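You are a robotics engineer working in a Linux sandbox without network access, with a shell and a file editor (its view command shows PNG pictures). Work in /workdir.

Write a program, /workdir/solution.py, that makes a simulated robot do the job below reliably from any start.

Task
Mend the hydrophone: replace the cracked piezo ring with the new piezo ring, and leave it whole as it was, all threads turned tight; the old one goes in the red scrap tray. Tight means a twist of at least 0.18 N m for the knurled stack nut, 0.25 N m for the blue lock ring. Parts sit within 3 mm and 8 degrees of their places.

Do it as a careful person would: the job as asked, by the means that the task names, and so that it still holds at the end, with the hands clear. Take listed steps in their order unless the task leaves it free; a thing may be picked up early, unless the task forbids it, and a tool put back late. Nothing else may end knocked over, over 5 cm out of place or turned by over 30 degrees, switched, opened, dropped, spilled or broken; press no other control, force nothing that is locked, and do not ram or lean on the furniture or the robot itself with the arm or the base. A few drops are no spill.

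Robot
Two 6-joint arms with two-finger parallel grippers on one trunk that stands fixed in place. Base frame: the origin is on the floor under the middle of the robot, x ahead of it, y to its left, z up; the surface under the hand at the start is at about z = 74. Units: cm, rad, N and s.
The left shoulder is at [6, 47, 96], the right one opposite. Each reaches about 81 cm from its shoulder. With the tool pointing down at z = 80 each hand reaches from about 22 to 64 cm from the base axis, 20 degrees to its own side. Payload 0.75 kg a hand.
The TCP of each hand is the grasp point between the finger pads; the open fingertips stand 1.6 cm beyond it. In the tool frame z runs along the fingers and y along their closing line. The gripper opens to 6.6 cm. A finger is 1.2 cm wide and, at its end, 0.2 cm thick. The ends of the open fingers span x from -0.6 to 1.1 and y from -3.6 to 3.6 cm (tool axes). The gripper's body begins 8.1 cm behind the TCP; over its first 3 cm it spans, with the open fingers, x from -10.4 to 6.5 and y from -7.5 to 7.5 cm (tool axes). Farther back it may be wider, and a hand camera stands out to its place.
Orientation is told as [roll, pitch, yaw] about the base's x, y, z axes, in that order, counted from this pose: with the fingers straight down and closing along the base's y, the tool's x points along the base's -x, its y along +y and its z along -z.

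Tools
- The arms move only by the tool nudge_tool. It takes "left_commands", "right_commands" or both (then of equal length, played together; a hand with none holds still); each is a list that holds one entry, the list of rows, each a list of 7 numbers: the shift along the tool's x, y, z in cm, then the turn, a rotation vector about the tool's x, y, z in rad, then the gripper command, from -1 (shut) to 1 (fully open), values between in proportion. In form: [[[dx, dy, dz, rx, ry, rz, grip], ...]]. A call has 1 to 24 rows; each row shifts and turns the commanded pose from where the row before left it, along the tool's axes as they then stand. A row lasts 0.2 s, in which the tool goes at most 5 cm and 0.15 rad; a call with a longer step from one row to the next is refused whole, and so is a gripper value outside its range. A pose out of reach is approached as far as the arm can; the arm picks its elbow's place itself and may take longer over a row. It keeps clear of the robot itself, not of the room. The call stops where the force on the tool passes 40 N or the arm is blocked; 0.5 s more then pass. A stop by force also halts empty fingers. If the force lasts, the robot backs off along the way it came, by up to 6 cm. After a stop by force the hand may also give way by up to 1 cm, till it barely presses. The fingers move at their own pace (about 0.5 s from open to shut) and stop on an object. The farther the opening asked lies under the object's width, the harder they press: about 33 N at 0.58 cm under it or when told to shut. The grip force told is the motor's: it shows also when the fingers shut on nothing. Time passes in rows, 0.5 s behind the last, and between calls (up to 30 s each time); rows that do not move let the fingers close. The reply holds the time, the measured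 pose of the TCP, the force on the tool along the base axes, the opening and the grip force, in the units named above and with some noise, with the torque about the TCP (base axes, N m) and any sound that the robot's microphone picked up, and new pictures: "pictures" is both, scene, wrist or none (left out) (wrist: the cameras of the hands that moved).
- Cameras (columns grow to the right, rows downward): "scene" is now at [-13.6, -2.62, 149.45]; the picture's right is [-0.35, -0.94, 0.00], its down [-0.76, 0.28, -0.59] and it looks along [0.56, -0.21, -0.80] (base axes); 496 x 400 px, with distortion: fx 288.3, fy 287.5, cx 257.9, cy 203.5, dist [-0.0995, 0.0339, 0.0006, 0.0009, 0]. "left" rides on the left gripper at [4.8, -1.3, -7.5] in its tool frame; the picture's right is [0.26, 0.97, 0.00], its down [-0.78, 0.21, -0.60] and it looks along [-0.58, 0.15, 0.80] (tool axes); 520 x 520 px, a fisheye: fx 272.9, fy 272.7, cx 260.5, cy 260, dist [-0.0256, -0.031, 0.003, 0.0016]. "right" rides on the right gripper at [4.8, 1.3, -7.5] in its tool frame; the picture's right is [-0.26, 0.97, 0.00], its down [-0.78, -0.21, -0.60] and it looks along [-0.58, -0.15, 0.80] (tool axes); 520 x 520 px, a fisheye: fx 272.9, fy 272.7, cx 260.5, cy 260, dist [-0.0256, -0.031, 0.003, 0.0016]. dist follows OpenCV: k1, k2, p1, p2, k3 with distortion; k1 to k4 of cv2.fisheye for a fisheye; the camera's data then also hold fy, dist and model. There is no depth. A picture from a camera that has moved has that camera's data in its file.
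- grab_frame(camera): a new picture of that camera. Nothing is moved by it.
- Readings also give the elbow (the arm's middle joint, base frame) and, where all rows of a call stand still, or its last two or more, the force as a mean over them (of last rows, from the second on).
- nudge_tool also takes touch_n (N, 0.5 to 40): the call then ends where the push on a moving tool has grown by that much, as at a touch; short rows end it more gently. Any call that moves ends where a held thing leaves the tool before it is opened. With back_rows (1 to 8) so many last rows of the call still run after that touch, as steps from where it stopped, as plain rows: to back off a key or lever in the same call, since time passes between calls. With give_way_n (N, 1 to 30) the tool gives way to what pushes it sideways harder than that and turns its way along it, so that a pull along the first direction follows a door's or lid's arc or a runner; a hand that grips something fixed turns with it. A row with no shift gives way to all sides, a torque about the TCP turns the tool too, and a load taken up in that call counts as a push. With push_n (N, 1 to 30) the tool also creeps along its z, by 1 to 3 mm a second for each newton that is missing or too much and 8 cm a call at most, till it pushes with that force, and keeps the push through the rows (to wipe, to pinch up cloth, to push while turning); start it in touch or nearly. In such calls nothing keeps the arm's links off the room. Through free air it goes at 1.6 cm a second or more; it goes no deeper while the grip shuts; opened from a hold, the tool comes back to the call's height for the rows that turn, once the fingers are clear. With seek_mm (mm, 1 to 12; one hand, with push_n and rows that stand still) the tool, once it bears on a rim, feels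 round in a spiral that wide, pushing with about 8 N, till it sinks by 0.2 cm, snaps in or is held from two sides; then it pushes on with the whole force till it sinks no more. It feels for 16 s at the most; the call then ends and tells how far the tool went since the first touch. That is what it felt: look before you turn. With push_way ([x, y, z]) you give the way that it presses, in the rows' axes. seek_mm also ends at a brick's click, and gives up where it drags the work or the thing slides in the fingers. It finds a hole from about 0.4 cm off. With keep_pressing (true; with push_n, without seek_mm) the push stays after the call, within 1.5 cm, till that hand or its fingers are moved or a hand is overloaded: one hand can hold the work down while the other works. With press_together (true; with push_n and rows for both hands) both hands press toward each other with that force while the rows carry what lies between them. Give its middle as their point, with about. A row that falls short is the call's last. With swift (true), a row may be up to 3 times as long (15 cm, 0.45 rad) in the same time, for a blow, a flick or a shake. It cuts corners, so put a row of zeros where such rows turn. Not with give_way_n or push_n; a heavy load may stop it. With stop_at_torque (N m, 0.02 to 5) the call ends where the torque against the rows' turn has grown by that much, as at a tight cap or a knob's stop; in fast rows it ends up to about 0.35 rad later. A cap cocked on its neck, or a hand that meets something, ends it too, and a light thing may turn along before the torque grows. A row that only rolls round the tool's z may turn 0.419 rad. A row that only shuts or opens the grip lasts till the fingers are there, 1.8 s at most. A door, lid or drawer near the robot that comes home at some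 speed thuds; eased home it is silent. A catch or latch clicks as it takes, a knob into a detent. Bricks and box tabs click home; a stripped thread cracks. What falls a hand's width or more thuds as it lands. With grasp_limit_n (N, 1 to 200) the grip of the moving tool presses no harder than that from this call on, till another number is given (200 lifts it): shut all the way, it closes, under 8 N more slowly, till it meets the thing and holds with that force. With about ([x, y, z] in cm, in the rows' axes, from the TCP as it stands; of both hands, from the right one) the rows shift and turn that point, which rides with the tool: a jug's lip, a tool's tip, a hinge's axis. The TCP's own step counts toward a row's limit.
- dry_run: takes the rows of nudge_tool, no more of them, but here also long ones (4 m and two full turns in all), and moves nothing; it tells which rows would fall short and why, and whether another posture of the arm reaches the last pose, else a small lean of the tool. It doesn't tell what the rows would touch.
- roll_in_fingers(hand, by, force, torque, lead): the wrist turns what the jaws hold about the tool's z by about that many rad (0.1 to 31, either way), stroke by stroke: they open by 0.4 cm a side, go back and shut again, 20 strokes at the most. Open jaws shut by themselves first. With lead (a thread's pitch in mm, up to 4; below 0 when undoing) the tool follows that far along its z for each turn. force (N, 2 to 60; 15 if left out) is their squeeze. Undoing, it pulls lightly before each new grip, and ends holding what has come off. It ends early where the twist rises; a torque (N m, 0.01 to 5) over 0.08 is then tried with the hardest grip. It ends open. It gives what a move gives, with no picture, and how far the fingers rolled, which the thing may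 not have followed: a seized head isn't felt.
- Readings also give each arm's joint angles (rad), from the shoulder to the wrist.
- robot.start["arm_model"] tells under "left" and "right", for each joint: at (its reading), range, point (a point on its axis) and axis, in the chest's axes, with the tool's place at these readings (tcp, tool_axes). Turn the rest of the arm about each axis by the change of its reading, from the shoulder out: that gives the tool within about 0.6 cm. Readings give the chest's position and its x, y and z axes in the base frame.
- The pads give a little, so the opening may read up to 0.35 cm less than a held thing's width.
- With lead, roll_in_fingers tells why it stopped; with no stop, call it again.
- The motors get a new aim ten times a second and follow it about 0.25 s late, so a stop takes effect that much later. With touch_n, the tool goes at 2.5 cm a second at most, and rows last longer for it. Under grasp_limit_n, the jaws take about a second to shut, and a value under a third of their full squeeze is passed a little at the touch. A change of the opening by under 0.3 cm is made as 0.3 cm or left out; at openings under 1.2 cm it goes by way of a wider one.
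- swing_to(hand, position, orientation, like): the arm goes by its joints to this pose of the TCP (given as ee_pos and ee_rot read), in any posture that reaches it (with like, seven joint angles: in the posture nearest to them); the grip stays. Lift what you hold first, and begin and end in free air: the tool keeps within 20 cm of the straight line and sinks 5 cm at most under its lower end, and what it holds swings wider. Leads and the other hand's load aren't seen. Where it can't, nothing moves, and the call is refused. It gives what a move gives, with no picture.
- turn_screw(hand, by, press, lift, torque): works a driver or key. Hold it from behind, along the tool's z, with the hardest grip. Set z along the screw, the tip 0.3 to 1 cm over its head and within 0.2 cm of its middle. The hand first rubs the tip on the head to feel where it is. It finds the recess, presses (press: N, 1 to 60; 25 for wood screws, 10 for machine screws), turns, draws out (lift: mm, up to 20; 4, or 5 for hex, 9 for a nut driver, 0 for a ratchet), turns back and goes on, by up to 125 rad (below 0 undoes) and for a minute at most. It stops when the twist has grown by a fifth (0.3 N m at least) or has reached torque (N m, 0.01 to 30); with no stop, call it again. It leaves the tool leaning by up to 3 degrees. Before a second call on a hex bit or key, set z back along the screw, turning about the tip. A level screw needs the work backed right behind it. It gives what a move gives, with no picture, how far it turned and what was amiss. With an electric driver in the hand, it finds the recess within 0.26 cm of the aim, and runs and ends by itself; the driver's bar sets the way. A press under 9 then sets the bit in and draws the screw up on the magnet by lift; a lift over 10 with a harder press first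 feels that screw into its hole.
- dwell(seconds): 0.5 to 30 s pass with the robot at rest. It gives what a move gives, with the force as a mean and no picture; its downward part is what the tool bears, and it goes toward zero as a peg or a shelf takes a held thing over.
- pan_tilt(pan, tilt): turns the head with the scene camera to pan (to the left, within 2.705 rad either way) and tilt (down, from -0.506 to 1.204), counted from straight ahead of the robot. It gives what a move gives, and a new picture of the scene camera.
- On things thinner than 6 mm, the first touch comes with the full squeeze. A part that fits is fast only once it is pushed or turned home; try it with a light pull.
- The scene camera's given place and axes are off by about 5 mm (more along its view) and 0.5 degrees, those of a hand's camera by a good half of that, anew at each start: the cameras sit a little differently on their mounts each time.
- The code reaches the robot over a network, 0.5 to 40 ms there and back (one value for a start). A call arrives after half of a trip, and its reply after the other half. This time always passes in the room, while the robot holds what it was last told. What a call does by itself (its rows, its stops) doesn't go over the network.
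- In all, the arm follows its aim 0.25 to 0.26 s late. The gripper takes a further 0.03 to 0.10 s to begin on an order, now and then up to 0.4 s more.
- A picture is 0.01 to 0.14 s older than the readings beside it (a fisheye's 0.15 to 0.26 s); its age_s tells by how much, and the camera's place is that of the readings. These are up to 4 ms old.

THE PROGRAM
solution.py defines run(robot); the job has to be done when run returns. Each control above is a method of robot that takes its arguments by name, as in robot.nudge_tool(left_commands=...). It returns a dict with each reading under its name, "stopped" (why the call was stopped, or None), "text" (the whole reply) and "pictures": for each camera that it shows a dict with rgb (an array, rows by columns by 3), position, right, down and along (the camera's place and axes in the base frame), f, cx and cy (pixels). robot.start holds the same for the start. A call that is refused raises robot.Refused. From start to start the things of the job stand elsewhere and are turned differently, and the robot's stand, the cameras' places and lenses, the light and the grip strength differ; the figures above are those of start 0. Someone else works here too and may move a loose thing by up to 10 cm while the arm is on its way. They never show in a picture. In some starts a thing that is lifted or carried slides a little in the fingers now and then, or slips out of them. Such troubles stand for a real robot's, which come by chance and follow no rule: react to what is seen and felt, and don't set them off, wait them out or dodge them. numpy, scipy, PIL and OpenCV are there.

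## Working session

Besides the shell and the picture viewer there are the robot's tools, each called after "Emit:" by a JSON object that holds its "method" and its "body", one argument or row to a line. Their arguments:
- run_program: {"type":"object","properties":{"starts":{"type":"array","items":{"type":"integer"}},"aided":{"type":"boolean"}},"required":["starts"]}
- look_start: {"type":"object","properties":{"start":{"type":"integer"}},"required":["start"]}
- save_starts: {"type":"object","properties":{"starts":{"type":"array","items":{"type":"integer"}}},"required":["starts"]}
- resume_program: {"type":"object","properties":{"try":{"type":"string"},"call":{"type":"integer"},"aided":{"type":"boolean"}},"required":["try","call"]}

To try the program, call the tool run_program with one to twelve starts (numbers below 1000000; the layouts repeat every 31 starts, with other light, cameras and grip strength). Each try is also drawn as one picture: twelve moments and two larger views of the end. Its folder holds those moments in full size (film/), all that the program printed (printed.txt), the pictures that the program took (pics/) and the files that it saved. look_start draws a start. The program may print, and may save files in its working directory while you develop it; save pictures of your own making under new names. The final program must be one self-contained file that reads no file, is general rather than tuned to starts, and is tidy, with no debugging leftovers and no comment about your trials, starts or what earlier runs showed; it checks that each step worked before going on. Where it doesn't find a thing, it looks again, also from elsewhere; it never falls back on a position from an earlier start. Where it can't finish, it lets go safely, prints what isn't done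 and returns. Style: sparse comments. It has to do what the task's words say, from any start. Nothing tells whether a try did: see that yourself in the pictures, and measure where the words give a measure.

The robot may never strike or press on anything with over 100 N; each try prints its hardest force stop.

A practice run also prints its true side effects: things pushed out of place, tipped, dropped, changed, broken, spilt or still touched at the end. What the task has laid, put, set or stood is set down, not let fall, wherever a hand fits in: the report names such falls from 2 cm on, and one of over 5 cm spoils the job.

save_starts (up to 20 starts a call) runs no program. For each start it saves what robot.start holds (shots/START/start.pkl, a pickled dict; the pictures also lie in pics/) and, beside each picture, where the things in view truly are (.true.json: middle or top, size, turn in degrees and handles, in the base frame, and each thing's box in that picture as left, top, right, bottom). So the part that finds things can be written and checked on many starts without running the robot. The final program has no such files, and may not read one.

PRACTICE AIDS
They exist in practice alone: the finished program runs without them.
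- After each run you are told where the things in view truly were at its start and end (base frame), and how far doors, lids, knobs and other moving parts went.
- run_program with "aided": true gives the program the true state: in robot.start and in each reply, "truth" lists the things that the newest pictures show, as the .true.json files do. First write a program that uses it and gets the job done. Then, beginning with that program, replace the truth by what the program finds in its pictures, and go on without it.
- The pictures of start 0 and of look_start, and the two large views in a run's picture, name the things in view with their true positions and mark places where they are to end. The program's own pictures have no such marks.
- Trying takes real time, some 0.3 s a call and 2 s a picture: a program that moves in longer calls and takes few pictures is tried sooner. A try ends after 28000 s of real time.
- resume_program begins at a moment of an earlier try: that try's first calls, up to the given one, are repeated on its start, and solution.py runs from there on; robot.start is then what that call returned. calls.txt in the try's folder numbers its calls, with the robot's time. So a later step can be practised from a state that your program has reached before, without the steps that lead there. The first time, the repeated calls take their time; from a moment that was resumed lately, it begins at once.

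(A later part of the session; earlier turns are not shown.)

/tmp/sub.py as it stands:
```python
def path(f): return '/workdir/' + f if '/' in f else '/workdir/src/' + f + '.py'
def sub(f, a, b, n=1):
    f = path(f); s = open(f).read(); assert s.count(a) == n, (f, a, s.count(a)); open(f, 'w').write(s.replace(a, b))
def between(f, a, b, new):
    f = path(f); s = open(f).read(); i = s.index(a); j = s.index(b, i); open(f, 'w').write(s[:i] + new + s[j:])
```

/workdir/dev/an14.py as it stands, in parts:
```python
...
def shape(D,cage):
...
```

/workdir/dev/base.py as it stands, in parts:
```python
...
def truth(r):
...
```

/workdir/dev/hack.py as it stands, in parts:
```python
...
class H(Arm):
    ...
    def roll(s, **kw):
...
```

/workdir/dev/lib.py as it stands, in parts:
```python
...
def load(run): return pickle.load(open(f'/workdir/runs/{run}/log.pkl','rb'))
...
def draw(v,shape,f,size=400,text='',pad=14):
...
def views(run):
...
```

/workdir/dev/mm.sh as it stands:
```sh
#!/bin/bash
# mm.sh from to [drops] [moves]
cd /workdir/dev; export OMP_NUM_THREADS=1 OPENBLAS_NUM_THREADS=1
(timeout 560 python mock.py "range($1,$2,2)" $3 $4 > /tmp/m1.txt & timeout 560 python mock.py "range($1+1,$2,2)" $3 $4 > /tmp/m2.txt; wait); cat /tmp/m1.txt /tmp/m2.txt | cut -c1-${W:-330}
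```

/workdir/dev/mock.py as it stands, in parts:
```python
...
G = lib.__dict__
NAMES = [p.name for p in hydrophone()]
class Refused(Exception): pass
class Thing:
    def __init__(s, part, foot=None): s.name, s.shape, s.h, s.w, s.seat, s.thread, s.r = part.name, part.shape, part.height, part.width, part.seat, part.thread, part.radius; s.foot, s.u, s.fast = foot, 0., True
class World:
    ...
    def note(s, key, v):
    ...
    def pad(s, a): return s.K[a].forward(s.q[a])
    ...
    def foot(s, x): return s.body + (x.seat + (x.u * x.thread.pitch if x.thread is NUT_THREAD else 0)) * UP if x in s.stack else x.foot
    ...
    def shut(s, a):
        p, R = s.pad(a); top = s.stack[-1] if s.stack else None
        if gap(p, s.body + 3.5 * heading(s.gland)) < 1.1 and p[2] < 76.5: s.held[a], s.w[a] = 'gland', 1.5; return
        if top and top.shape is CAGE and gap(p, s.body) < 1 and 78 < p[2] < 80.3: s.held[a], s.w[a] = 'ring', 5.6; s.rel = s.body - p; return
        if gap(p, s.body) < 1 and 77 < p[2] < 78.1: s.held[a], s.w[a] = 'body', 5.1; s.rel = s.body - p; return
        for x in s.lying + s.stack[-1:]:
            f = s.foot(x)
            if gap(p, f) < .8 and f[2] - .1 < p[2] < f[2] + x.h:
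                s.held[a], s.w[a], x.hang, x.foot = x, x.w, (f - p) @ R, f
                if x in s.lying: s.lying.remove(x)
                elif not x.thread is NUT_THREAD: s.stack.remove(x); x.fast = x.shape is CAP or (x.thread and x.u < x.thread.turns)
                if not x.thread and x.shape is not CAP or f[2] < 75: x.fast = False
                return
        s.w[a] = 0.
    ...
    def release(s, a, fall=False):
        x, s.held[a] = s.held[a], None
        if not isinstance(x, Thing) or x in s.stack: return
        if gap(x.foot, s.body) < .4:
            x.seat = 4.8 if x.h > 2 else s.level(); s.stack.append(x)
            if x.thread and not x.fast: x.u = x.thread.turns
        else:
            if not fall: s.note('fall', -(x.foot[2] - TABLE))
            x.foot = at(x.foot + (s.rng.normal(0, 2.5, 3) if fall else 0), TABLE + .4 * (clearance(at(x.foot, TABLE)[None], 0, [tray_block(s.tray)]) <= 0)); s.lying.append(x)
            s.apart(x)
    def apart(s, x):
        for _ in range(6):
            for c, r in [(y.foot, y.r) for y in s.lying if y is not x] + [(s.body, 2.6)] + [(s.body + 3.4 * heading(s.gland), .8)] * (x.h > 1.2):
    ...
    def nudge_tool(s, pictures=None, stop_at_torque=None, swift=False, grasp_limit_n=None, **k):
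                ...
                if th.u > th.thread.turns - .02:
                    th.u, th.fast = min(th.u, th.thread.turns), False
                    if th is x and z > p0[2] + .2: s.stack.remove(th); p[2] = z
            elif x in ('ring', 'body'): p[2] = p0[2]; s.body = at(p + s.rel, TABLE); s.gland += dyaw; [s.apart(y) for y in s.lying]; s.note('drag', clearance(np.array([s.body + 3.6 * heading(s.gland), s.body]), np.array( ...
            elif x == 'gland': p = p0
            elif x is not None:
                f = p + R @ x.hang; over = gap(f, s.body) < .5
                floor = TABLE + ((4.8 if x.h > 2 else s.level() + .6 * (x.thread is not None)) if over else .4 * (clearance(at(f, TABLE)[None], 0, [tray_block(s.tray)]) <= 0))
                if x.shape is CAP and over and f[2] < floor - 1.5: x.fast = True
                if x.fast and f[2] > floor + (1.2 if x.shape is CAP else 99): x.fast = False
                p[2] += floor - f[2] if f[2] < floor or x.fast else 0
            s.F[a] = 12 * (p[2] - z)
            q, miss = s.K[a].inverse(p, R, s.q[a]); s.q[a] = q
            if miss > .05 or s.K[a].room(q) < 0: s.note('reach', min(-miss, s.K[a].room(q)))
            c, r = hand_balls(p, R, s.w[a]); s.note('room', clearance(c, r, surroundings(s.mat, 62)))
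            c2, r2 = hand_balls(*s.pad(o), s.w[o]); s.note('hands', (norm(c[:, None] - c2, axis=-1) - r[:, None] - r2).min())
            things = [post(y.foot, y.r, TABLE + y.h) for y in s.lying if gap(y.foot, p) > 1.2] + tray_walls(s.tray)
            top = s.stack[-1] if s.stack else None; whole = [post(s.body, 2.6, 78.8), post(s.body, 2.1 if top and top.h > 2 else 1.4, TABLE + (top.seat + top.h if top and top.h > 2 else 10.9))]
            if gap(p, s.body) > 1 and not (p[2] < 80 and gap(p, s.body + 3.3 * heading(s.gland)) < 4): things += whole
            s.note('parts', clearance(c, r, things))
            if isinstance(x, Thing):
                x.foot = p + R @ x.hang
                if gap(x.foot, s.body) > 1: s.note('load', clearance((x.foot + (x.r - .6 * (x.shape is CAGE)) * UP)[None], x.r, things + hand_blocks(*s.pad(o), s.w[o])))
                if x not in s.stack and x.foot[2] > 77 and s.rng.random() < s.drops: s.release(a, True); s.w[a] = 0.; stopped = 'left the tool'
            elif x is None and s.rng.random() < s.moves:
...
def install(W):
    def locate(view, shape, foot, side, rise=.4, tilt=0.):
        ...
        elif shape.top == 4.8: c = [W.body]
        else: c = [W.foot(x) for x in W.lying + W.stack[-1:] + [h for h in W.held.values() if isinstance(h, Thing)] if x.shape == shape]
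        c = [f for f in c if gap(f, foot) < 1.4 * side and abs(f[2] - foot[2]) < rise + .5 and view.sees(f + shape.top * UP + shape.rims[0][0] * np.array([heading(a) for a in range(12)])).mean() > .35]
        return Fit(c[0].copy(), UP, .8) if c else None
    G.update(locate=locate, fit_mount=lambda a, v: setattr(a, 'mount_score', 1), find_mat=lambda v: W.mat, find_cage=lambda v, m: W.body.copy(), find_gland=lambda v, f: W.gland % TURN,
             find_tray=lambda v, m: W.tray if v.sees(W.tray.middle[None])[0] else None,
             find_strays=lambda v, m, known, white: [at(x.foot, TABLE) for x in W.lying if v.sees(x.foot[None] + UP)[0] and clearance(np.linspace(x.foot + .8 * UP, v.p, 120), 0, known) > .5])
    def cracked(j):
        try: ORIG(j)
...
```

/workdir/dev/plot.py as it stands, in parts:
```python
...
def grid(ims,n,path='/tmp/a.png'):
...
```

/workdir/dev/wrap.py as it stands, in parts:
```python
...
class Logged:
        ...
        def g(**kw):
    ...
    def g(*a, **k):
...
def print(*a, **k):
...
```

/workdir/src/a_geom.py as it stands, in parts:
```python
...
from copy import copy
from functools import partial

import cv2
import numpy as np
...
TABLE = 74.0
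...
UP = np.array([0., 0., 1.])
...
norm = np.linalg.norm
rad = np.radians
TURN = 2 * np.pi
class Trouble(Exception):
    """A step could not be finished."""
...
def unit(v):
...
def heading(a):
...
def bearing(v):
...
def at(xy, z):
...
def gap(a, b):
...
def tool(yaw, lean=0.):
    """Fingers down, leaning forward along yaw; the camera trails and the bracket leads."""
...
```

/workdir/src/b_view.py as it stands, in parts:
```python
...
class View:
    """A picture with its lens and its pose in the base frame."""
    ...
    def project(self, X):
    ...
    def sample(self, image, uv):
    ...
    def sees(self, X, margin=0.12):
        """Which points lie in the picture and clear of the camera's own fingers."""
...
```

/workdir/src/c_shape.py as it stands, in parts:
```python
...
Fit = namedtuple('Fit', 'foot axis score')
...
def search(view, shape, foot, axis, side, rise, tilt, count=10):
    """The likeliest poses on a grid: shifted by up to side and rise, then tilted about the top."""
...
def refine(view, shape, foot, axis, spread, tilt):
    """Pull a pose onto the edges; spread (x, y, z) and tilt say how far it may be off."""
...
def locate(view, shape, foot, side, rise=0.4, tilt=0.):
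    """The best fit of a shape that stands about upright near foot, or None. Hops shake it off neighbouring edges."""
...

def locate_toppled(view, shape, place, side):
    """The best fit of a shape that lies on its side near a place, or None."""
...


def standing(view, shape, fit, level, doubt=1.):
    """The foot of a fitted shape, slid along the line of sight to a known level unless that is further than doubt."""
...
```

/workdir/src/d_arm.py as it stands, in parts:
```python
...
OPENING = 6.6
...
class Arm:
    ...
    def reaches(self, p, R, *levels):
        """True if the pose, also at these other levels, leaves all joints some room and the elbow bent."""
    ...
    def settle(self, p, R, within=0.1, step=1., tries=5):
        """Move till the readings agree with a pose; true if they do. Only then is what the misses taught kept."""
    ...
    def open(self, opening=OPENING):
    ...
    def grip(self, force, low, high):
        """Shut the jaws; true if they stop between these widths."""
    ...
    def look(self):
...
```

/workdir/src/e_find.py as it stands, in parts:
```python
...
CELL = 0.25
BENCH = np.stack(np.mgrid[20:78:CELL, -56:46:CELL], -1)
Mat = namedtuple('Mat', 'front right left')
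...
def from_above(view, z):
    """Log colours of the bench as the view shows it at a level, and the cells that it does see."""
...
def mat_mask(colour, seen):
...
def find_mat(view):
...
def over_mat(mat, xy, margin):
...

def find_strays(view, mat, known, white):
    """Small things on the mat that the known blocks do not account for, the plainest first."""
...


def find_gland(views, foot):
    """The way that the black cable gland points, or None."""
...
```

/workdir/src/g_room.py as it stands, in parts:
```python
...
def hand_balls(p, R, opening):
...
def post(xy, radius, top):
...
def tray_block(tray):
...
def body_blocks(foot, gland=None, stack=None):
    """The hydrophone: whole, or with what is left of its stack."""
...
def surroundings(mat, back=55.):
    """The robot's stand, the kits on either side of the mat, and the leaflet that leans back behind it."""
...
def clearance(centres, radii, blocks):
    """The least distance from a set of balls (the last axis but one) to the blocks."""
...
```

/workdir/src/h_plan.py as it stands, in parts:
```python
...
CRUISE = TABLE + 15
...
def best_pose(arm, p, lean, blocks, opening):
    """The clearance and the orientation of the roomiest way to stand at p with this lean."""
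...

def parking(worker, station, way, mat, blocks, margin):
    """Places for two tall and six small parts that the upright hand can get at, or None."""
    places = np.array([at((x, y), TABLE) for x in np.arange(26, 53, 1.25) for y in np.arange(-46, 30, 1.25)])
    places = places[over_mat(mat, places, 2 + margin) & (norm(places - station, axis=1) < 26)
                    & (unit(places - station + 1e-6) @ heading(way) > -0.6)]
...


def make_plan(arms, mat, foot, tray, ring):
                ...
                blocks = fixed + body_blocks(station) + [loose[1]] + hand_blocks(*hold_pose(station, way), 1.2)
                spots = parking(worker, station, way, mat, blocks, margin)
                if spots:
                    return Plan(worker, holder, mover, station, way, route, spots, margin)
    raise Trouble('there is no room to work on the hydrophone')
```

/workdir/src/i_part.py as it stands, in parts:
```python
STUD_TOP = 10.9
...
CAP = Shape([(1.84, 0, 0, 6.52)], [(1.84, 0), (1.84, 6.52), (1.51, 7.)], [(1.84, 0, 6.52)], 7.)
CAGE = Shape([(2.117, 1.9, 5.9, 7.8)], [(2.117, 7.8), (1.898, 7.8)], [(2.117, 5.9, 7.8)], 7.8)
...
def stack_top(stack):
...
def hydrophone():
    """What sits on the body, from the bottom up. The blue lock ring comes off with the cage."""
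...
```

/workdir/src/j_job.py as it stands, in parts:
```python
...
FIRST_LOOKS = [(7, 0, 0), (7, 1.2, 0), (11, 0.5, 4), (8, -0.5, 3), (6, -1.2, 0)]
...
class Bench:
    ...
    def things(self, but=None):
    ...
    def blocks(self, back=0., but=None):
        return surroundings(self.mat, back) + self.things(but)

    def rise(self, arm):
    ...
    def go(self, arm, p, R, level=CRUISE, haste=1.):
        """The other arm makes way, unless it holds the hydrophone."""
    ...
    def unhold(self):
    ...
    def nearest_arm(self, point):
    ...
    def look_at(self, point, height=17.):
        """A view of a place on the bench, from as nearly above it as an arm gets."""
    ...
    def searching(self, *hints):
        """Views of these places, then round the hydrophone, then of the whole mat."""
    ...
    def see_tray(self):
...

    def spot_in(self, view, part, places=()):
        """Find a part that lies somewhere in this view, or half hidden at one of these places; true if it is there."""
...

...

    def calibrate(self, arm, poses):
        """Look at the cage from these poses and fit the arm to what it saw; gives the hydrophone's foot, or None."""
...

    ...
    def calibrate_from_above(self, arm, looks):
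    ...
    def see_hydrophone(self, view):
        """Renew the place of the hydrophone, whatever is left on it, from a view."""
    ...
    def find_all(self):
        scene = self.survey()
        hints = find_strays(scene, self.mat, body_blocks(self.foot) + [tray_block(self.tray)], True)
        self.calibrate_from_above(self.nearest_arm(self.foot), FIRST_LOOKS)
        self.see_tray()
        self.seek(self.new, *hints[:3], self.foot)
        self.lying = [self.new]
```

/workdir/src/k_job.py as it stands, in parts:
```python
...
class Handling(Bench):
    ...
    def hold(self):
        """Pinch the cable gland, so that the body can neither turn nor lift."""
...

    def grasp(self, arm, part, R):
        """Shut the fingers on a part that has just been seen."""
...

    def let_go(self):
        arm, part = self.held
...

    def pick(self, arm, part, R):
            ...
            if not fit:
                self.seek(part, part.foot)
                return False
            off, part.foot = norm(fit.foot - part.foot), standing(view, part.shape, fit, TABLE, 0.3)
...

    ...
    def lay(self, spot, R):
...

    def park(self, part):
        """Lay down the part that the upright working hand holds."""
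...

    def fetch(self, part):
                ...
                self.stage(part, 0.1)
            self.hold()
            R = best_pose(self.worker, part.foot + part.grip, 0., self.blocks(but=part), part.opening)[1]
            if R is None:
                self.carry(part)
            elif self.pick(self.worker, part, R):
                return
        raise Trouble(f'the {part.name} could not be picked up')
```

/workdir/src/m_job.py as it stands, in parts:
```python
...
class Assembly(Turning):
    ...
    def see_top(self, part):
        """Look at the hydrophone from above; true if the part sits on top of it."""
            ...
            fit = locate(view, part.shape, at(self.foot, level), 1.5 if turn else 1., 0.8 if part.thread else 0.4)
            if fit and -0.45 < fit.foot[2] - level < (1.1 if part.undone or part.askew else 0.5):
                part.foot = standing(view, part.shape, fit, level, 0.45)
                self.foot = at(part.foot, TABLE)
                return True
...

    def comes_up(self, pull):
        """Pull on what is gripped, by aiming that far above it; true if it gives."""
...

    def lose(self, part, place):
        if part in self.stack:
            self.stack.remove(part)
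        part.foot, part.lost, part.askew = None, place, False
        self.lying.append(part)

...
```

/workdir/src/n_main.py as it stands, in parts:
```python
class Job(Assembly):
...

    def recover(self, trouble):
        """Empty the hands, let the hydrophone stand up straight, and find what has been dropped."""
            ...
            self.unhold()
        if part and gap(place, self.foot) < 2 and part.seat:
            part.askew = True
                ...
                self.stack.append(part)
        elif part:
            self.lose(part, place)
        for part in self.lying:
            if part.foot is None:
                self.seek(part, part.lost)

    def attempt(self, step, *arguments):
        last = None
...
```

```bash
cd /workdir/dev; cat > t6.py <<'EOF'
from fits import *
H={p.name:p for p in hydrophone()}
KEYS={'stack nut':'stack nut','green insulator':'insul','brass electrode':'electr','upper piezo ring':'piezo ring','black cap':'phone cap','yellow cage':'cage'}
rows=[];neg=[]
for run in sys.argv[1:]:
    L=load(run); sc=[r['pictures']['scene'] for n,k,r in L if n=='pan_tilt'][0]; mat=find_mat(View(sc)); del L
    V=views(run)
    for v in V:
        p,R,w=v.hand
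        if w<6 or p[2]<86: continue
        T=list(v.truth.items())
        for name,key in KEYS.items():
            for n,t in T:
                c=np.array(t['centre'])
                if key in n and c[2]<78.2 and (t['tilt']<10 or t['tilt']>170) and gap(c,v.p)<30 and v.sees(c+H[name].radius*np.array([heading(a) for a in range(7)])).all():
                    f=locate(v,H[name].shape,at(c,TABLE)+[.4,-.3,0],1.5,.8)
                    rows.append((name,norm(c-v.p),f.score if f else 0,(f.foot[2]+H[name].height/2-c[2]) if f else 0))
        if abs(p[2]-91)<1.2 and abs(R[2,2])<2:
            S=[s for s in find_strays(v,mat,[post((0,0),1,75)],False) if gap(s,v.p)<25 and all(gap(s,t['centre'])>(3 if t['centre'][2]<76 else 7) for n,t in T if any(k in n for k in list(KEYS.values())+['hydrophone b']))][:4]
            for s in S:
                for name in ('stack nut','upper piezo ring','black cap'):
                    f=locate(v,H[name].shape,s,1.5,.8); g=locate_toppled(v,H[name].shape,s,1.5)
                    neg.append((run,v.n,name,s[:2],f.score if f else 0,f.foot[2]-74 if f else 0,g.score if g else 0))
for name in KEYS:
    for a,b in ((0,20),(20,27),(27,45)):
        x=np.array([r[2:] for r in rows if r[0]==name and a<=r[1]<b])
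        if len(x): print(name,a,b,len(x),'score',np.percentile(x[:,0],[5,25,50,90]).round(2),'dz',np.percentile(x[:,1],[0,10,50,90,100]).round(1))
print(len(neg))
for r in sorted(neg,key=lambda r:-max(r[4],r[6]))[:14]: print(r[0],r[1],r[2],r[3],'up %.2f dz %.1f side %.2f'%r[4:])
EOF
export OMP_NUM_THREADS=1 OPENBLAS_NUM_THREADS=1; (timeout 560 python t6.py 040_start1 040_start5 040_start18 > /tmp/o1.txt 2>&1 & timeout 560 python t6.py 040_start33 040_start14 040_start48 040_start19 > /tmp/o2.txt 2>&1; wait); cat /tmp/o1.txt /tmp/o2.txt
```

```text
(no output)
```

```bash
cd /workdir/dev; export OMP_NUM_THREADS=1 OPENBLAS_NUM_THREADS=1; sed -i "s/\[:4\]$/[:2]/; s/for name in ('stack nut','upper piezo ring','black cap'):/for name in ('stack nut','black cap'):/; s/    for v in V:/    for v in V[::STEP]:/; 2i STEP=2" t6.py; (time timeout 280 python t6.py 040_start5 > /tmp/o1.txt 2>&1 & timeout 280 python t6.py 040_start33 > /tmp/o2.txt 2>&1; wait); cat /tmp/o1.txt /tmp/o2.txt; uptime; ps aux --sort=-%cpu | head -5
```

```text
stack nut 27 45 1 score [0.74 0.74 0.74 0.74] dz [-0.1 -0.1 -0.1 -0.1 -0.1]
green insulator 27 45 1 score [0.86 0.86 0.86 0.86] dz [-0.6 -0.6 -0.6 -0.6 -0.6]
upper piezo ring 20 27 1 score [0.82 0.82 0.82 0.82] dz [-1.1 -1.1 -1.1 -1.1 -1.1]
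upper piezo ring 27 45 7 score [0.71 0.76 0.8  0.89] dz [-0.7 -0.7 -0.3 -0.   0.1]
black cap 27 45 1 score [0.76 0.76 0.76 0.76] dz [-0.1 -0.1 -0.1 -0.1 -0.1]
yellow cage 27 45 1 score [0.76 0.76 0.76 0.76] dz [0.3 0.3 0.3 0.3 0.3]
32
040_start5 40 stack nut [28.5  -7.75] up 0.47 dz 0.3 side 0.81
040_start5 32 stack nut [28.5  3.5] up 0.00 dz 0.0 side 0.67
040_start5 268 stack nut [ 28.25 -23.25] up 0.00 dz 0.0 side 0.66
040_start5 268 stack nut [ 28.25 -19.75] up 0.00 dz 0.0 side 0.66
040_start5 18 black cap [30.5  18.75] up 0.00 dz 0.0 side 0.58
040_start5 40 black cap [28.5  -7.75] up 0.38 dz 1.5 side 0.55
040_start5 40 stack nut [28.5  -1.25] up 0.00 dz 0.0 side 0.52
040_start5 531 stack nut [49.75  5.  ] up 0.00 dz 0.0 side 0.46
040_start5 40 black cap [28.5  -1.25] up 0.00 dz 0.0 side 0.46
040_start5 531 stack nut [57.75 12.5 ] up 0.00 dz 0.0 side 0.45
040_start5 18 black cap [57.25 10.5 ] up 0.00 dz 0.0 side 0.43
040_start5 561 black cap [29.5 -7. ] up 0.00 dz 0.0 side 0.41
040_start5 561 stack nut [47.5   5.75] up 0.00 dz 0.0 side 0.39
040_start5 70 stack nut [ 44.25 -15.  ] up 0.00 dz 0.0 side 0.39
upper piezo ring 20 27 3 score [0.79 0.81 0.84 0.87] dz [-0.7 -0.7 -0.6 -0.4 -0.3]
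upper piezo ring 27 45 7 score [0.77 0.79 0.82 0.83] dz [-0.9 -0.9 -0.7 -0.5 -0.4]
32
040_start33 42 stack nut [37.75 14.5 ] up 0.39 dz 2.1 side 0.88
040_start33 17 stack nut [38.   14.25] up 0.00 dz 0.0 side 0.61
040_start33 547 black cap [24.25 -4.75] up 0.44 dz -1.3 side 0.59
040_start33 547 stack nut [32.5   2.75] up 0.41 dz 0.9 side 0.58
040_start33 547 stack nut [24.25 -4.75] up 0.00 dz 0.0 side 0.58
040_start33 512 stack nut [24.25  7.5 ] up 0.00 dz 0.0 side 0.55
040_start33 512 stack nut [33.5  2.5] up 0.00 dz 0.0 side 0.54
040_start33 512 black cap [33.5  2.5] up 0.00 dz 0.0 side 0.52
040_start33 42 stack nut [33.5   2.75] up 0.00 dz 0.0 side 0.50
040_start33 30 stack nut [31.  4.] up 0.42 dz 0.8 side 0.48
040_start33 30 stack nut [33.5   2.75] up 0.00 dz 0.0 side 0.48
040_start33 38 stack nut [39.    3.75] up 0.00 dz 0.0 side 0.48
040_start33 67 stack nut [ 49.5  -17.25] up 0.00 dz 0.0 side 0.47
040_start33 38 stack nut [33.75  2.75] up 0.00 dz 0.0 side 0.47
 07:37:16 up 14:02,  0 users,  load average: 1.86, 1.76, 2.22
USER       PID %CPU %MEM    VSZ   RSS TTY      STAT START   TIME COMMAND
root        51  0.5  0.0      0     0 ?        S    Dec27   4:16 [kswapd0]
root     16111  0.3  0.0      0     0 ?        I    07:11   0:06 [kdamond.0]
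root         1  0.3  0.3  67712 14740 ?        S<Ll Dec27   3:11 /process_api --firecracker-init --addr 0.0.0.0:2024 --max-ws-buffer-size 32768 --block-local-connections --log-vsock-port 5002 --control-vsock-port 5001 --listen-vsock-port 2024 --tcp-readiness-only --auth-required
real	0m53.243s
user	0m52.150s
sys	0m0.662s
```

```bash
cd /workdir/dev; cat > t7.py <<'EOF'
from fits import *
H={p.name:p for p in hydrophone()}; ims=[]
for run,L in (('040_start5',[(40,'stack nut',28.5,-7.75),(32,'stack nut',28.5,3.5),(268,'stack nut',28.25,-23.25),(18,'black cap',30.5,18.75)]),('040_start33',[(42,'stack nut',37.75,14.5),(547,'black cap',24.25,-4.75),(547,'stack nut',32.5,2.75),(512,'stack nut',24.25,7.5)])):
    V={v.n:v for v in views(run)}
    for n,name,x,y in L:
        f=locate_toppled(V[n],H[name].shape,at((x,y),74),1.5); ims.append(draw(V[n],H[name].shape,f,300,'#%d'%n,pad=40))
grid(ims,4)
EOF
python t7.py
```

```text
(no output)
```

View /tmp/a.png

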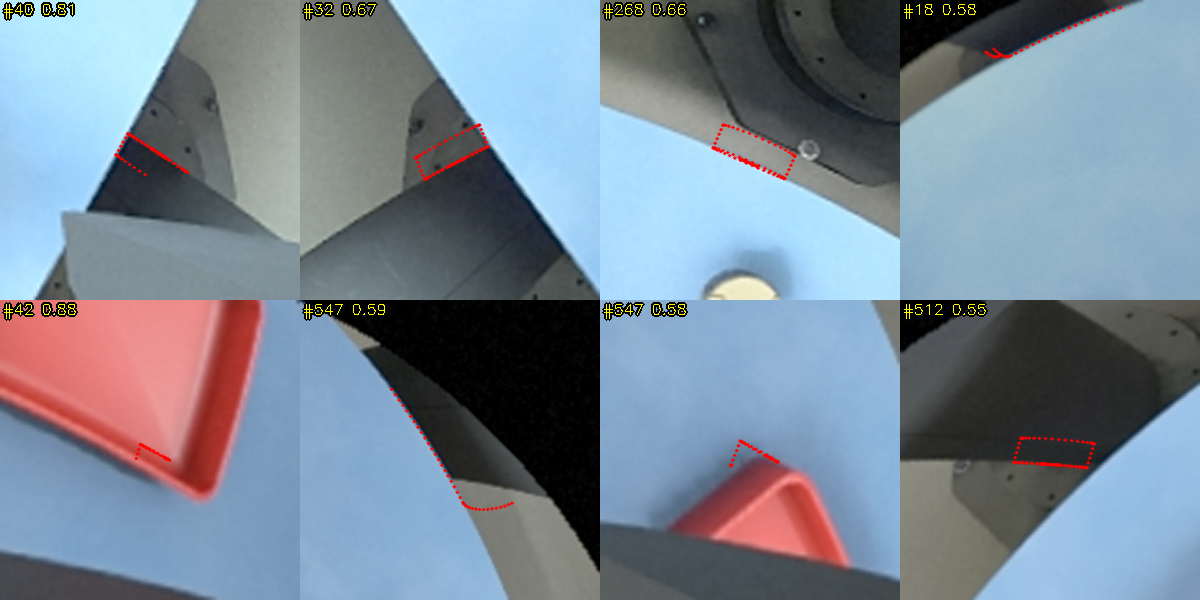

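```bash
cd /workdir; cat > /tmp/e1.py <<'EOF'
import sys; sys.path.insert(0,'/tmp')
from sub import *
# toppled fit must stand out
between('c_shape','def locate_toppled','def standing','''def stands_out(view, shape, fit):
    """True if a shape on its side differs in colour from what is round it, as a mere edge or corner does not."""
    along, across = (shape.top / 2 + 1.2) * fit.axis, (shape.solids[0][0] + 0.7) * np.cross(UP, fit.axis)
    points = fit.foot + shape.top / 2 * fit.axis + np.mgrid[-1:2, -1:2].reshape(2, -1).T @ np.array([along, across])
    colour = np.log(view.sample(view.image, view.project(points)) + 10)
    return view.sees(points).all() and np.sort(norm(colour - colour[4], axis=1))[2] > 0.15


def locate_toppled(view, shape, place, side):
    """The best fit of a shape that lies on its side near a place, or None."""
    middle, fits = at(place, TABLE + shape.solids[0][0]), []
    for axis in map(heading, np.arange(24) * TURN / 24):
        poses = search(view, shape, middle - shape.top / 2 * axis, axis, side, 0., 0., 2)
        fits += [refine(view, shape, *pose, [0.5, 0.5, 0.2], 0.15) for pose in poses]
    fit = max(fits, key=lambda fit: fit.score, default=None)
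    return fit if fit and fit.score > 0.5 and stands_out(view, shape, fit) else None


''')
between('e_find','def find_strays','def find_gland','''def find_strays(view, mat, known, white, radius=2.4, beyond=0.):
    """Things within a radius that the known blocks do not account for, on or just beyond the mat, the plainest first."""
    colour, seen = from_above(view, TABLE + 0.8)
    on_mat, inner = mat_mask(colour, seen), cv2.blur(colour, (5, 5))
    steps = np.round(radius / CELL * np.array([heading(a)[:2] for a in np.arange(12) * np.pi / 6])).astype(int)
    around = np.array([np.roll(colour, s, (0, 1)) for s in steps])
    merit = np.sort(inner.min(-1) - around.min(-1) if white else norm(around - inner, axis=-1), 0)[1]
    merit = cv2.GaussianBlur(np.maximum(merit, 0), (0, 0), 1.5)
    if beyond:
        seen &= over_mat(Mat(mat.front, mat.right - beyond, mat.left + beyond), BENCH, 0)
    else:
        seen &= over_mat(mat, BENCH, -3) & (np.sum([np.roll(on_mat, s, (0, 1)) for s in steps], 0) > 1)
    merit *= seen & (BENCH[..., 0] < 72)
    peaks = (merit > (0.06 if white else 0.15)) & (merit == cv2.dilate(merit, np.ones((13, 13), np.uint8)))
    places = [at(xy, TABLE) for xy in BENCH[peaks][np.argsort(-merit[peaks])]]
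    return [p for p in places if clearance(np.linspace(p + 0.8 * UP, view.p, 120), 0, known) > 0.5]


''')
# parking away from the edges
sub('h_plan','def parking(worker, station, way, mat, blocks, margin):','def parking(worker, station, way, mat, blocks, margin, edge):')
sub('h_plan','over_mat(mat, places, 2 + margin)','over_mat(mat, places, edge)')
sub('h_plan','''                spots = parking(worker, station, way, mat, blocks, margin)
                if spots:
''','''                spots_within = partial(parking, worker, station, way, mat, blocks, margin)
                if spots_within(2 + margin):
                    spots = next(filter(None, map(spots_within, (9, 7, 5.5, 2 + margin))))
''')
sub('j_job','''        return surroundings(self.mat, back) + self.things(but)
''','''        """All that is in the way. Where a part lies beside the mat, the kits evidently begin further out."""
        y = 0. if but is None or but.foot is None else but.foot[1]
        mat = Mat(self.mat.front, min(self.mat.right, y + 1), max(self.mat.left, y + 0.5))
        return surroundings(mat, back) + self.things(but)
''')
between('j_job','    def spot_in','    def calibrate(self','''    def spot_in(self, view, part, places, least=0.45):
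        """The foot of a part that stands at one of these places, or None."""
        fits = [locate(view, part.shape, place, 1.3 + part.height / 5, 0.8) for place in places]
        fits = [fit for fit in fits if fit and fit.score > least
                and clearance(fit.foot[None], 0.8, self.things(part)[1:]) > 0]
        fit = max(fits, key=lambda fit: fit.score, default=None)
        return fit and at(standing(view, part.shape, fit, TABLE), TABLE)

    def strays(self, view, part, near, within):
        """Places in a view where a part may have got to, the nearest first."""
        places = find_strays(view, self.mat, self.things(part), part is self.new, 2.4 if part.height < 2 else 5., 8.)
        return sorted([place for place in places if gap(place, near) < within][:8], key=partial(gap, near))

    def inspect(self, part, place):
        """Look closely at a place; gives the part's fit if it lies there, upright or on its side."""
        view = self.look_at(place, 15.)
        if not view:
            return None
        foot = self.spot_in(view, part, [place], 0.55)
        if foot is not None:
            return Fit(foot, UP, 1.)
        return None if part.shape is CAGE else locate_toppled(view, part.shape, place, 1.3 + part.height / 5)

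    def seek(self, part):
        """The fit of a part that has got away. It may be half hidden by the hydrophone."""
        close = [self.foot + (3.2 + part.radius) * heading(a) for a in np.arange(10) * TURN / 10]
        for view in self.searching(part.lost):
            places = self.strays(view, part, part.lost, 24)
            places.sort(key=lambda place: self.spot_in(view, part, [place]) is None)
            for place in places[:3]:
                fit = self.inspect(part, place)
                if fit:
                    return fit
            foot = self.spot_in(view, part, close) if gap(view.p, self.foot) < 15 else None
            if foot is not None:
                return Fit(foot, UP, 1.)
        raise Trouble(f'the {part.name} is not in sight')

    def notice_moved(self, view, load):
        """True if a lying part that should show in the view, past the hand's load, is found elsewhere in it."""
        for part in self.lying:
            foot, top = part.foot, part.foot + part.height * UP
            sight = np.linspace(top, view.p, 60)
            rim = top + part.radius * np.array([heading(a) for a in range(7)])
            if view.sees(rim).all() and norm(sight - load, axis=1).min() > 3.5:
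                if clearance(sight, 0.7, self.things(part)) > 0 and not locate(view, part.shape, foot, 1., 0.8):
                    found = self.spot_in(view, part, self.strays(view, part, foot, 15), 0.55)
                    if found is not None and gap(found, foot) > 1.5:
                        part.foot = found
                        return True
        return False

''')
between('j_job','''        hints = find_strays(scene''','''        self.lying = [self.new]''','''        hints = find_strays(scene, self.mat, body_blocks(self.foot) + [tray_block(self.tray)], True)
        self.calibrate_from_above(self.nearest_arm(self.foot), FIRST_LOOKS)
        self.see_tray()
        for view in self.searching(*hints[:3], self.foot):
            places = find_strays(view, self.mat, body_blocks(self.foot) + [tray_block(self.tray)], True)[:5]
            self.new.foot = self.spot_in(view, self.new, [place for place in places if gap(place, view.p) < 45])
            if self.new.foot is not None:
                break
        else:
            raise Trouble('the new piezo ring is not in sight')
''')
between('k_job','    def grasp(self','    def let_go','''    def close_on(self, arm, part, p, R, top):
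        """Come down past a level and shut the fingers at p; true if they then hold the part."""
        within = np.array([0.22, 0.22, 0.1 + 0.1 * min(part.height, 2)])
        for slack in (1, 1.3, 1.8):
            if slack > 1 or arm.p[2] > top:
                arm.settle(at(p, top + 0.6), R, 0.35, 2.5, tries=3)
            arm.settle(p, R, within, tries=3)
            if norm((arm.p - p) / within) < slack:
                break
        else:
            raise Trouble(f'the fingers do not come to rest at the {part.name}')
        if not arm.grip(part.force, part.width - 0.3, part.width + 0.3):
            arm.open(part.opening)
            return False
        part.hang, self.held = (part.foot - arm.p) @ arm.R * [1, 0, 1], (arm, part)
        return True

    def grasp(self, arm, part, R):
        """Shut the fingers on a part that has just been seen."""
        p = part.foot + part.grip + 0.4 * R[:, 2] * [1, 1, 0]
        return self.close_on(arm, part, p, R, part.foot[2] + part.height)

''')
sub('k_job','''                self.seek(part, part.foot)
''','''                part.foot, part.lost = None, part.foot
                self.regain(part)
''')
sub('k_job','''    def park(self, part):''','''    def tipping(self, part, middle, axis):
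        """An arm, a spot and two orientations that tip a toppled part up, or else lay it where that will do."""
        blocks, tall = self.blocks(middle[0] + 5, part), part.height > 2
        spots = np.array([at((x, y), TABLE) for x in np.arange(26, 54, 3.) for y in np.arange(-40, 30, 3.)])
        spots = spots[over_mat(self.mat, spots, 6) & (clearance(spots[:, None], 0, blocks + [tray_block(self.tray)]) > 6)]
        tips = [(1, -45, 45), (-1, 50, -40)] if tall else [(1, -10, 45), (-1, 15, -40), (-1, 40, -15)]
        for way, first, last in tips + [(way, lean, lean) for lean in (0, 20, 40) for way in (-1, 1)]:
            for end, arm in product((1,) if tall else (1, -1), (self.worker, self.holder)):
                R = tool(bearing(way * end * axis), rad(first))
                p = middle + 0.6 * R[:, 2]
                if clearance(*hand_balls(p, R, part.opening), blocks) < 0.2 or not arm.reaches(p, R, CRUISE + 3):
                    continue
                for spot in sorted(spots, key=lambda spot: gap(spot, part.spot) + gap(spot, arm.kin.shoulder))[:25]:
                    room, tipped = best_pose(arm, spot + part.height / 2 * UP, rad(last), blocks, part.opening)
                    if room > 0.8:
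                        return arm, spot, R, tipped, rad(abs(last - first))
        raise Trouble(f'the {part.name} lies on its side, out of reach')

    def stand_up(self, part, fit):
        self.unhold()
        middle, radius = fit.foot + part.height / 2 * fit.axis, part.radius
        arm, spot, R, tipped, angle = self.tipping(part, middle, fit.axis)
        arm.opening = part.opening
        self.go(arm, middle + (radius + 3) * UP, R)
        fit = locate_toppled(arm.look(), part.shape, middle, 1.5) or fit
        part.foot = at(fit.foot + part.height / 2 * fit.axis, TABLE + radius)
        if self.close_on(arm, part, part.foot + 0.6 * R[:, 2], R, TABLE + 2 * radius):
            self.lying.remove(part)
            part.hang -= (radius * np.cos(angle) + part.height / 2 * np.sin(angle)) * tipped[2]
            self.lay(spot, tipped)

    def regain(self, part):
        """Find a part that has got away, and stand it up if it lies on its side."""
        for _ in range(5):
            fit = self.seek(part)
            if fit.axis[2] > 0.7:
                part.foot = fit.foot
                return
            self.stand_up(part, fit)
            part.foot, part.lost = None, part.foot
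        raise Trouble(f'the {part.name} cannot be stood up')

    def park(self, part):''')
sub('a_geom','from functools import partial\n','from functools import partial\nfrom itertools import product\n')
between('m_job','''            if fit and -0.45 <''','''                self.foot = at(part.foot''','''            loose = part.undone or part.askew
            if fit and -0.9 < fit.foot[2] - level < (1.1 if loose else 0.9):
                part.foot = standing(view, part.shape, fit, level, 0.45 if loose or part.height > 2 else 1.)
''')
sub('m_job','''    def comes_up(''','''    def on_top(self, part):
        """True if a part sits on top of the hydrophone. A tall one is seen there; the discs look alike, and are felt."""
        self.hold()
        if part.height > 2:
            return self.see_top(part)
        arm, R = self.worker, tool(self.square)
        arm.opening, part.foot = part.opening, self.foot + part.seat * UP
        self.go(arm, self.foot + (STUD_TOP + 2.5) * UP, R)
        felt = self.close_on(arm, part, part.foot + 0.6 * part.height * UP, R, TABLE + STUD_TOP + 0.7)
        self.let_go() if felt else self.rise(arm)
        return felt

    def comes_up(''')
sub('m_job','''        else:
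            self.hold()
            if not self.see_top(part):
                self.lose(part, self.foot)
                raise Trouble(f'the {part.name} has fallen off')
''','''        elif not self.on_top(part):
            self.lose(part, self.foot)
            raise Trouble(f'the {part.name} has fallen off')
''')
between('n_main','''        if part and gap(place, self.foot) < 2''','''    def attempt''','''        if part:
            self.lose(part, place)
        for part in self.lying[:]:
            if part.foot is None and not self.fell_back(part):
                self.regain(part)

''')
sub('n_main','''    def recover(self''','''    def fell_back(self, part):
        """True if a lost part has come down on the hydrophone."""
        next_up = part.height > 2 or part.seat and abs(part.seat - stack_top(self.stack)) < 0.1
        if not next_up or gap(part.lost, self.foot) > (3 if part.height > 2 else 10):
            return False
        self.lying.remove(part)
        try:
            part.askew = True
            part.askew = self.on_top(part)
        ...

    def recover(self''')
EOF
echo drafted
```

```text
drafted
```

```bash
cd /workdir; cp -r src old/src_0750; python - <<'EOF'
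s=open('/tmp/e1.py').read()
s=s[:s.index("sub('m_job','''    def comes_up(")]
s=s.replace('''        y = 0. if but is None or but.foot is None else but.foot[1]
''','''        y = but.foot[1] if but else 0.
''')
s=s.replace('''        for view in self.searching(part.lost):
            places = self.strays(view, part, part.lost, 24)''','''        for view in self.searching(self.lost[part]):
            places = self.strays(view, part, self.lost[part], 24)''')
s=s.replace('''                part.foot, part.lost = None, part.foot
                self.regain(part)''','''                self.lose(part, part.foot)
                self.regain(part)''')
s=s.replace('''        middle, radius = fit.foot + part.height / 2 * fit.axis, part.radius
        arm, spot, R, tipped, angle = self.tipping(part, middle, fit.axis)
        arm.opening = part.opening
        self.go(arm, middle + (radius + 3) * UP, R)
        fit = locate_toppled(arm.look(), part.shape, middle, 1.5) or fit
        part.foot = at(fit.foot + part.height / 2 * fit.axis, TABLE + radius)
        if self.close_on(arm, part, part.foot + 0.6 * R[:, 2], R, TABLE + 2 * radius):
            self.lying.remove(part)
            part.hang -= (radius * np.cos(angle) + part.height / 2 * np.sin(angle)) * tipped[2]
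            self.lay(spot, tipped)
''','''        part.foot = fit.foot + part.height / 2 * fit.axis
        arm, spot, R, tipped, angle = self.tipping(part, part.foot, fit.axis)
        arm.opening = part.opening
        self.go(arm, part.foot + (part.radius + 3) * UP, R)
        fit = locate_toppled(arm.look(), part.shape, part.foot, 1.5) or fit
        part.foot = at(fit.foot + part.height / 2 * fit.axis, TABLE + part.radius)
        if self.close_on(arm, part, part.foot + 0.6 * R[:, 2], R, TABLE + 2 * part.radius):
            del self.lost[part]
            part.hang -= (part.radius * np.cos(angle) + part.height / 2 * np.sin(angle)) * tipped[2]
            self.lay(spot, tipped)
        self.lose(part, part.foot)
''')
s=s.replace('''                part.foot = fit.foot
                return
            self.stand_up(part, fit)
            part.foot, part.lost = None, part.foot
''','''                part.foot = fit.foot
                del self.lost[part]
                self.lying.append(part)
                return
            self.stand_up(part, fit)
''')
s=s.replace('''    def regain(self, part):''','''    def lose(self, part, place):
        self.stack, self.lying = ([other for other in parts if other is not part] for parts in (self.stack, self.lying))
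        self.lost[part], part.askew = place, False

    def regain(self, part):''')
s+='''
sub('j_job',"""        self.lying = []
""","""        self.lying, self.lost = [], {}
""")
sub('j_job',"if part is not but and part.foot is not None]","if part is not but]")
sub('i_part',"self.foot = self.spot = self.hang = self.lost = None","self.foot = self.spot = self.hang = None")
between('m_job','    def lose(self','    def tray_spot','')
sub('m_job','    def comes_up(',"""    def on_top(self, part):
        \\"\\"\\"True if a part sits on top of the hydrophone. A tall one is seen there; discs look alike, and are felt.\\"\\"\\"
        if part.height > 2:
            return self.see_top(part)
        arm, R = self.worker, tool(self.square)
        arm.opening = OPENING
        self.go(arm, self.foot + (STUD_TOP + 3) * UP, R)
        if not self.holding:
            self.see_hydrophone(arm.look())
        arm.opening, part.foot = part.opening, self.foot + part.seat * UP
        felt = self.close_on(arm, part, part.foot + 0.6 * part.height * UP, R, TABLE + STUD_TOP + 0.7)
        if felt:
            self.let_go()
        self.rise(arm)
        return felt

    def comes_up(""")
sub('m_job',"""            if not self.see_top(part):
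                self.lose(part, self.foot)
                raise Trouble(f'the {part.name} has fallen off')
""","""            if not self.on_top(part):
                self.lose(part, self.foot)
                raise Trouble(f'the {part.name} has fallen off')
            self.see_top(part)
""")
sub('m_job',"""        if not self.see_top(part):
            raise Trouble(f'the {part.name} does not sit""","""        if not self.see_top(part) and not self.on_top(part):
            raise Trouble(f'the {part.name} does not sit""")
between('n_main',"        if part and gap(place, self.foot) < 2","    def attempt","""        if part:
            self.lose(part, place)
        for part in list(self.lost):
            if self.fell_back(part):
                del self.lost[part]
                self.stack.append(part)
            else:
                self.regain(part)

""")
sub('n_main','    def recover(self',"""    def fell_back(self, part):
        \\"\\"\\"True if a lost part has come down on the hydrophone, where it is then taken to sit askew.\\"\\"\\"
        tall = part.height > 2
        if tall or part.seat and abs(part.seat - stack_top(self.stack)) < 0.1:
            part.askew = gap(self.lost[part], self.foot) < (3 if tall else 10)
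            part.askew = part.askew and self.on_top(part)
        return part.askew

    def recover(self""")
'''
open('/tmp/e1.py','w').write(s)
EOF
python /tmp/e1.py && grep -n "lost\|seek(" src/*.py | cut -c1-170
```

```text
src/d_arm.py:162:            raise Dropped(f'the {self.side} hand lost its load at {np.round(self.p, 1)}')
src/j_job.py:18:        self.lying, self.lost = [], {}
src/j_job.py:143:    def seek(self, part):
src/j_job.py:146:        for view in self.searching(self.lost[part]):
src/j_job.py:147:            places = self.strays(view, part, self.lost[part], 24)
src/k_job.py:296:            del self.lost[part]
src/k_job.py:303:        self.lost[part], part.askew = place, False
src/k_job.py:308:            fit = self.seek(part)
src/k_job.py:311:                del self.lost[part]
src/n_main.py:42:        """True if a lost part has come down on the hydrophone, where it is then taken to sit askew."""
src/n_main.py:45:            part.askew = gap(self.lost[part], self.foot) < (3 if tall else 10)
src/n_main.py:56:        for part in list(self.lost):
src/n_main.py:58:                del self.lost[part]
```

```bash
cd /workdir; cat > /tmp/e2.py <<'EOF'
import sys; sys.path.insert(0,'/tmp')
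from sub import *
f='dev/mock.py'
sub(f,"s.foot, s.u, s.fast = foot, 0., True","s.foot, s.u, s.fast = foot, 0., True; s.axis = None")
sub(f,"""            f = s.foot(x)
            if gap(p, f) < .8""","""            f = s.foot(x)
            if x.axis is not None:
                if norm(p - f - x.r * UP) < 1.1 and abs(R[:, 1] @ x.axis) < .2:
                    s.held[a], s.w[a], x.hang, x.own, x.fast = x, x.w, (f + x.r * UP - p) @ R, x.axis @ R, False; s.lying.remove(x); return
            elif gap(p, f) < .8""")
sub(f,"""        if gap(x.foot, s.body) < .4:
            x.seat""","""        if x.axis is not None and not fall:
            axis = s.pad(a)[1] @ x.own; s.note('fall', -(x.foot[2] - TABLE - x.r * norm(axis[:2]) - x.h / 2 * abs(axis[2]))); x.foot = at(x.foot, TABLE); s.lying.append(x)
            x.axis = None if axis[2] > .95 or x.h < 2 and abs(axis[2]) > .7 else unit(axis * [1, 1, 0]); s.notes['TIPPED'] = (-1, x.name, s.notes.get('TIPPED', (0, 0, ''))[2] + 'uL'[x.axis is not None])
        elif gap(x.foot, s.body) < .4:
            x.seat""")
sub(f,"            s.apart(x)\n","            s.apart(x)\n            if fall and x.shape is not CAGE: x.axis = heading(s.rng.uniform(0, 7)) if s.rng.random() < TOPPLE and x.foot[2] == TABLE else None\n")
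sub(f,"                if x.shape is CAP and over","                if x.axis is not None: axis = R @ x.own; floor = TABLE + x.r * norm(axis[:2]) + x.h / 2 * abs(axis[2])\n                if x.shape is CAP and over")
sub(f,"if x.shape == shape]","if x.shape == shape and x.axis is None]")
sub(f,"    G.update(locate=locate,","""    def locate_toppled(view, shape, place, side):
        return next((Fit(x.foot + x.r * UP - x.h / 2 * x.axis, x.axis, .8) for x in W.lying if x.axis is not None and x.shape == shape and gap(x.foot, place) < 1.4 * side), None)
    G.update(locate=locate, locate_toppled=locate_toppled,""")
sub(f,"lambda v, m, known, white:","lambda v, m, known, *white:")
sub(f,"class Refused","TOPPLE = float(os.environ.get('TOPPLE', 0))\nclass Refused")
sub(f,"things = [post(y.foot, y.r, TABLE + y.h) for y in s.lying if gap(y.foot, p) > 1.2]","s.note('table', (c[:, 2] - r).min() - TABLE + .3)\n            things = [post(y.foot, y.r, TABLE + (y.h if y.axis is None else 2 * y.r)) for y in s.lying if gap(y.foot, p) > 1.2]")
EOF
python /tmp/e2.py; time dev/mm.sh 0 20
```

```text
0 OK  t=769 n=475 cpu 16 back 0.0 {}
2 OK  t=760 n=470 cpu 12 back 0.0 {}
4 OK  t=763 n=472 cpu 11 back 0.0 {}
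6 OK  t=789 n=484 cpu 15 back 0.0 {}
8 OK  t=773 n=473 cpu 11 back 0.0 {}
10 OK  t=756 n=471 cpu 12 back 0.0 {}
12 OK  t=726 n=452 cpu 10 back 0.0 {'room': (-0.07, 65, '')}
14 OK  t=734 n=450 cpu 11 back 0.0 {}
16 OK  t=798 n=480 cpu 19 back 0.0 {}
18 OK  t=774 n=476 cpu 12 back 0.0 {'parts': (-0.02, 447, '')}
1 OK  t=689 n=417 cpu 10 back 0.0 {}
3 OK  t=670 n=415 cpu 10 back 0.0 {'room': (-2.45, 74, 'carry>pick>grasp>close_on>settle')}
5 OK  t=712 n=433 cpu 10 back 0.0 {}
7 OK  t=684 n=418 cpu 10 back 0.0 {}
9 OK  t=688 n=422 cpu 11 back 0.0 {'load': (-0.02, 295, '')}
11 OK  t=659 n=408 cpu 10 back 0.0 {'parts': (-0.06, 380, ''), 'room': (-1.75, 380, 'scrap>carry>lay>let_go>open'), 'hands': (-0.51, 304, 'put_on>tighten>stroke>settle')}
13 OK  t=634 n=392 cpu 10 back 0.0 {}
15 OK  t=649 n=409 cpu 10 back 0.1 {}
17 OK  t=673 n=412 cpu 12 back 0.0 {}
19 OK  t=708 n=428 cpu 13 back 0.0 {}
real	2m11.552s
user	3m49.658s
sys	0m5.265s
```

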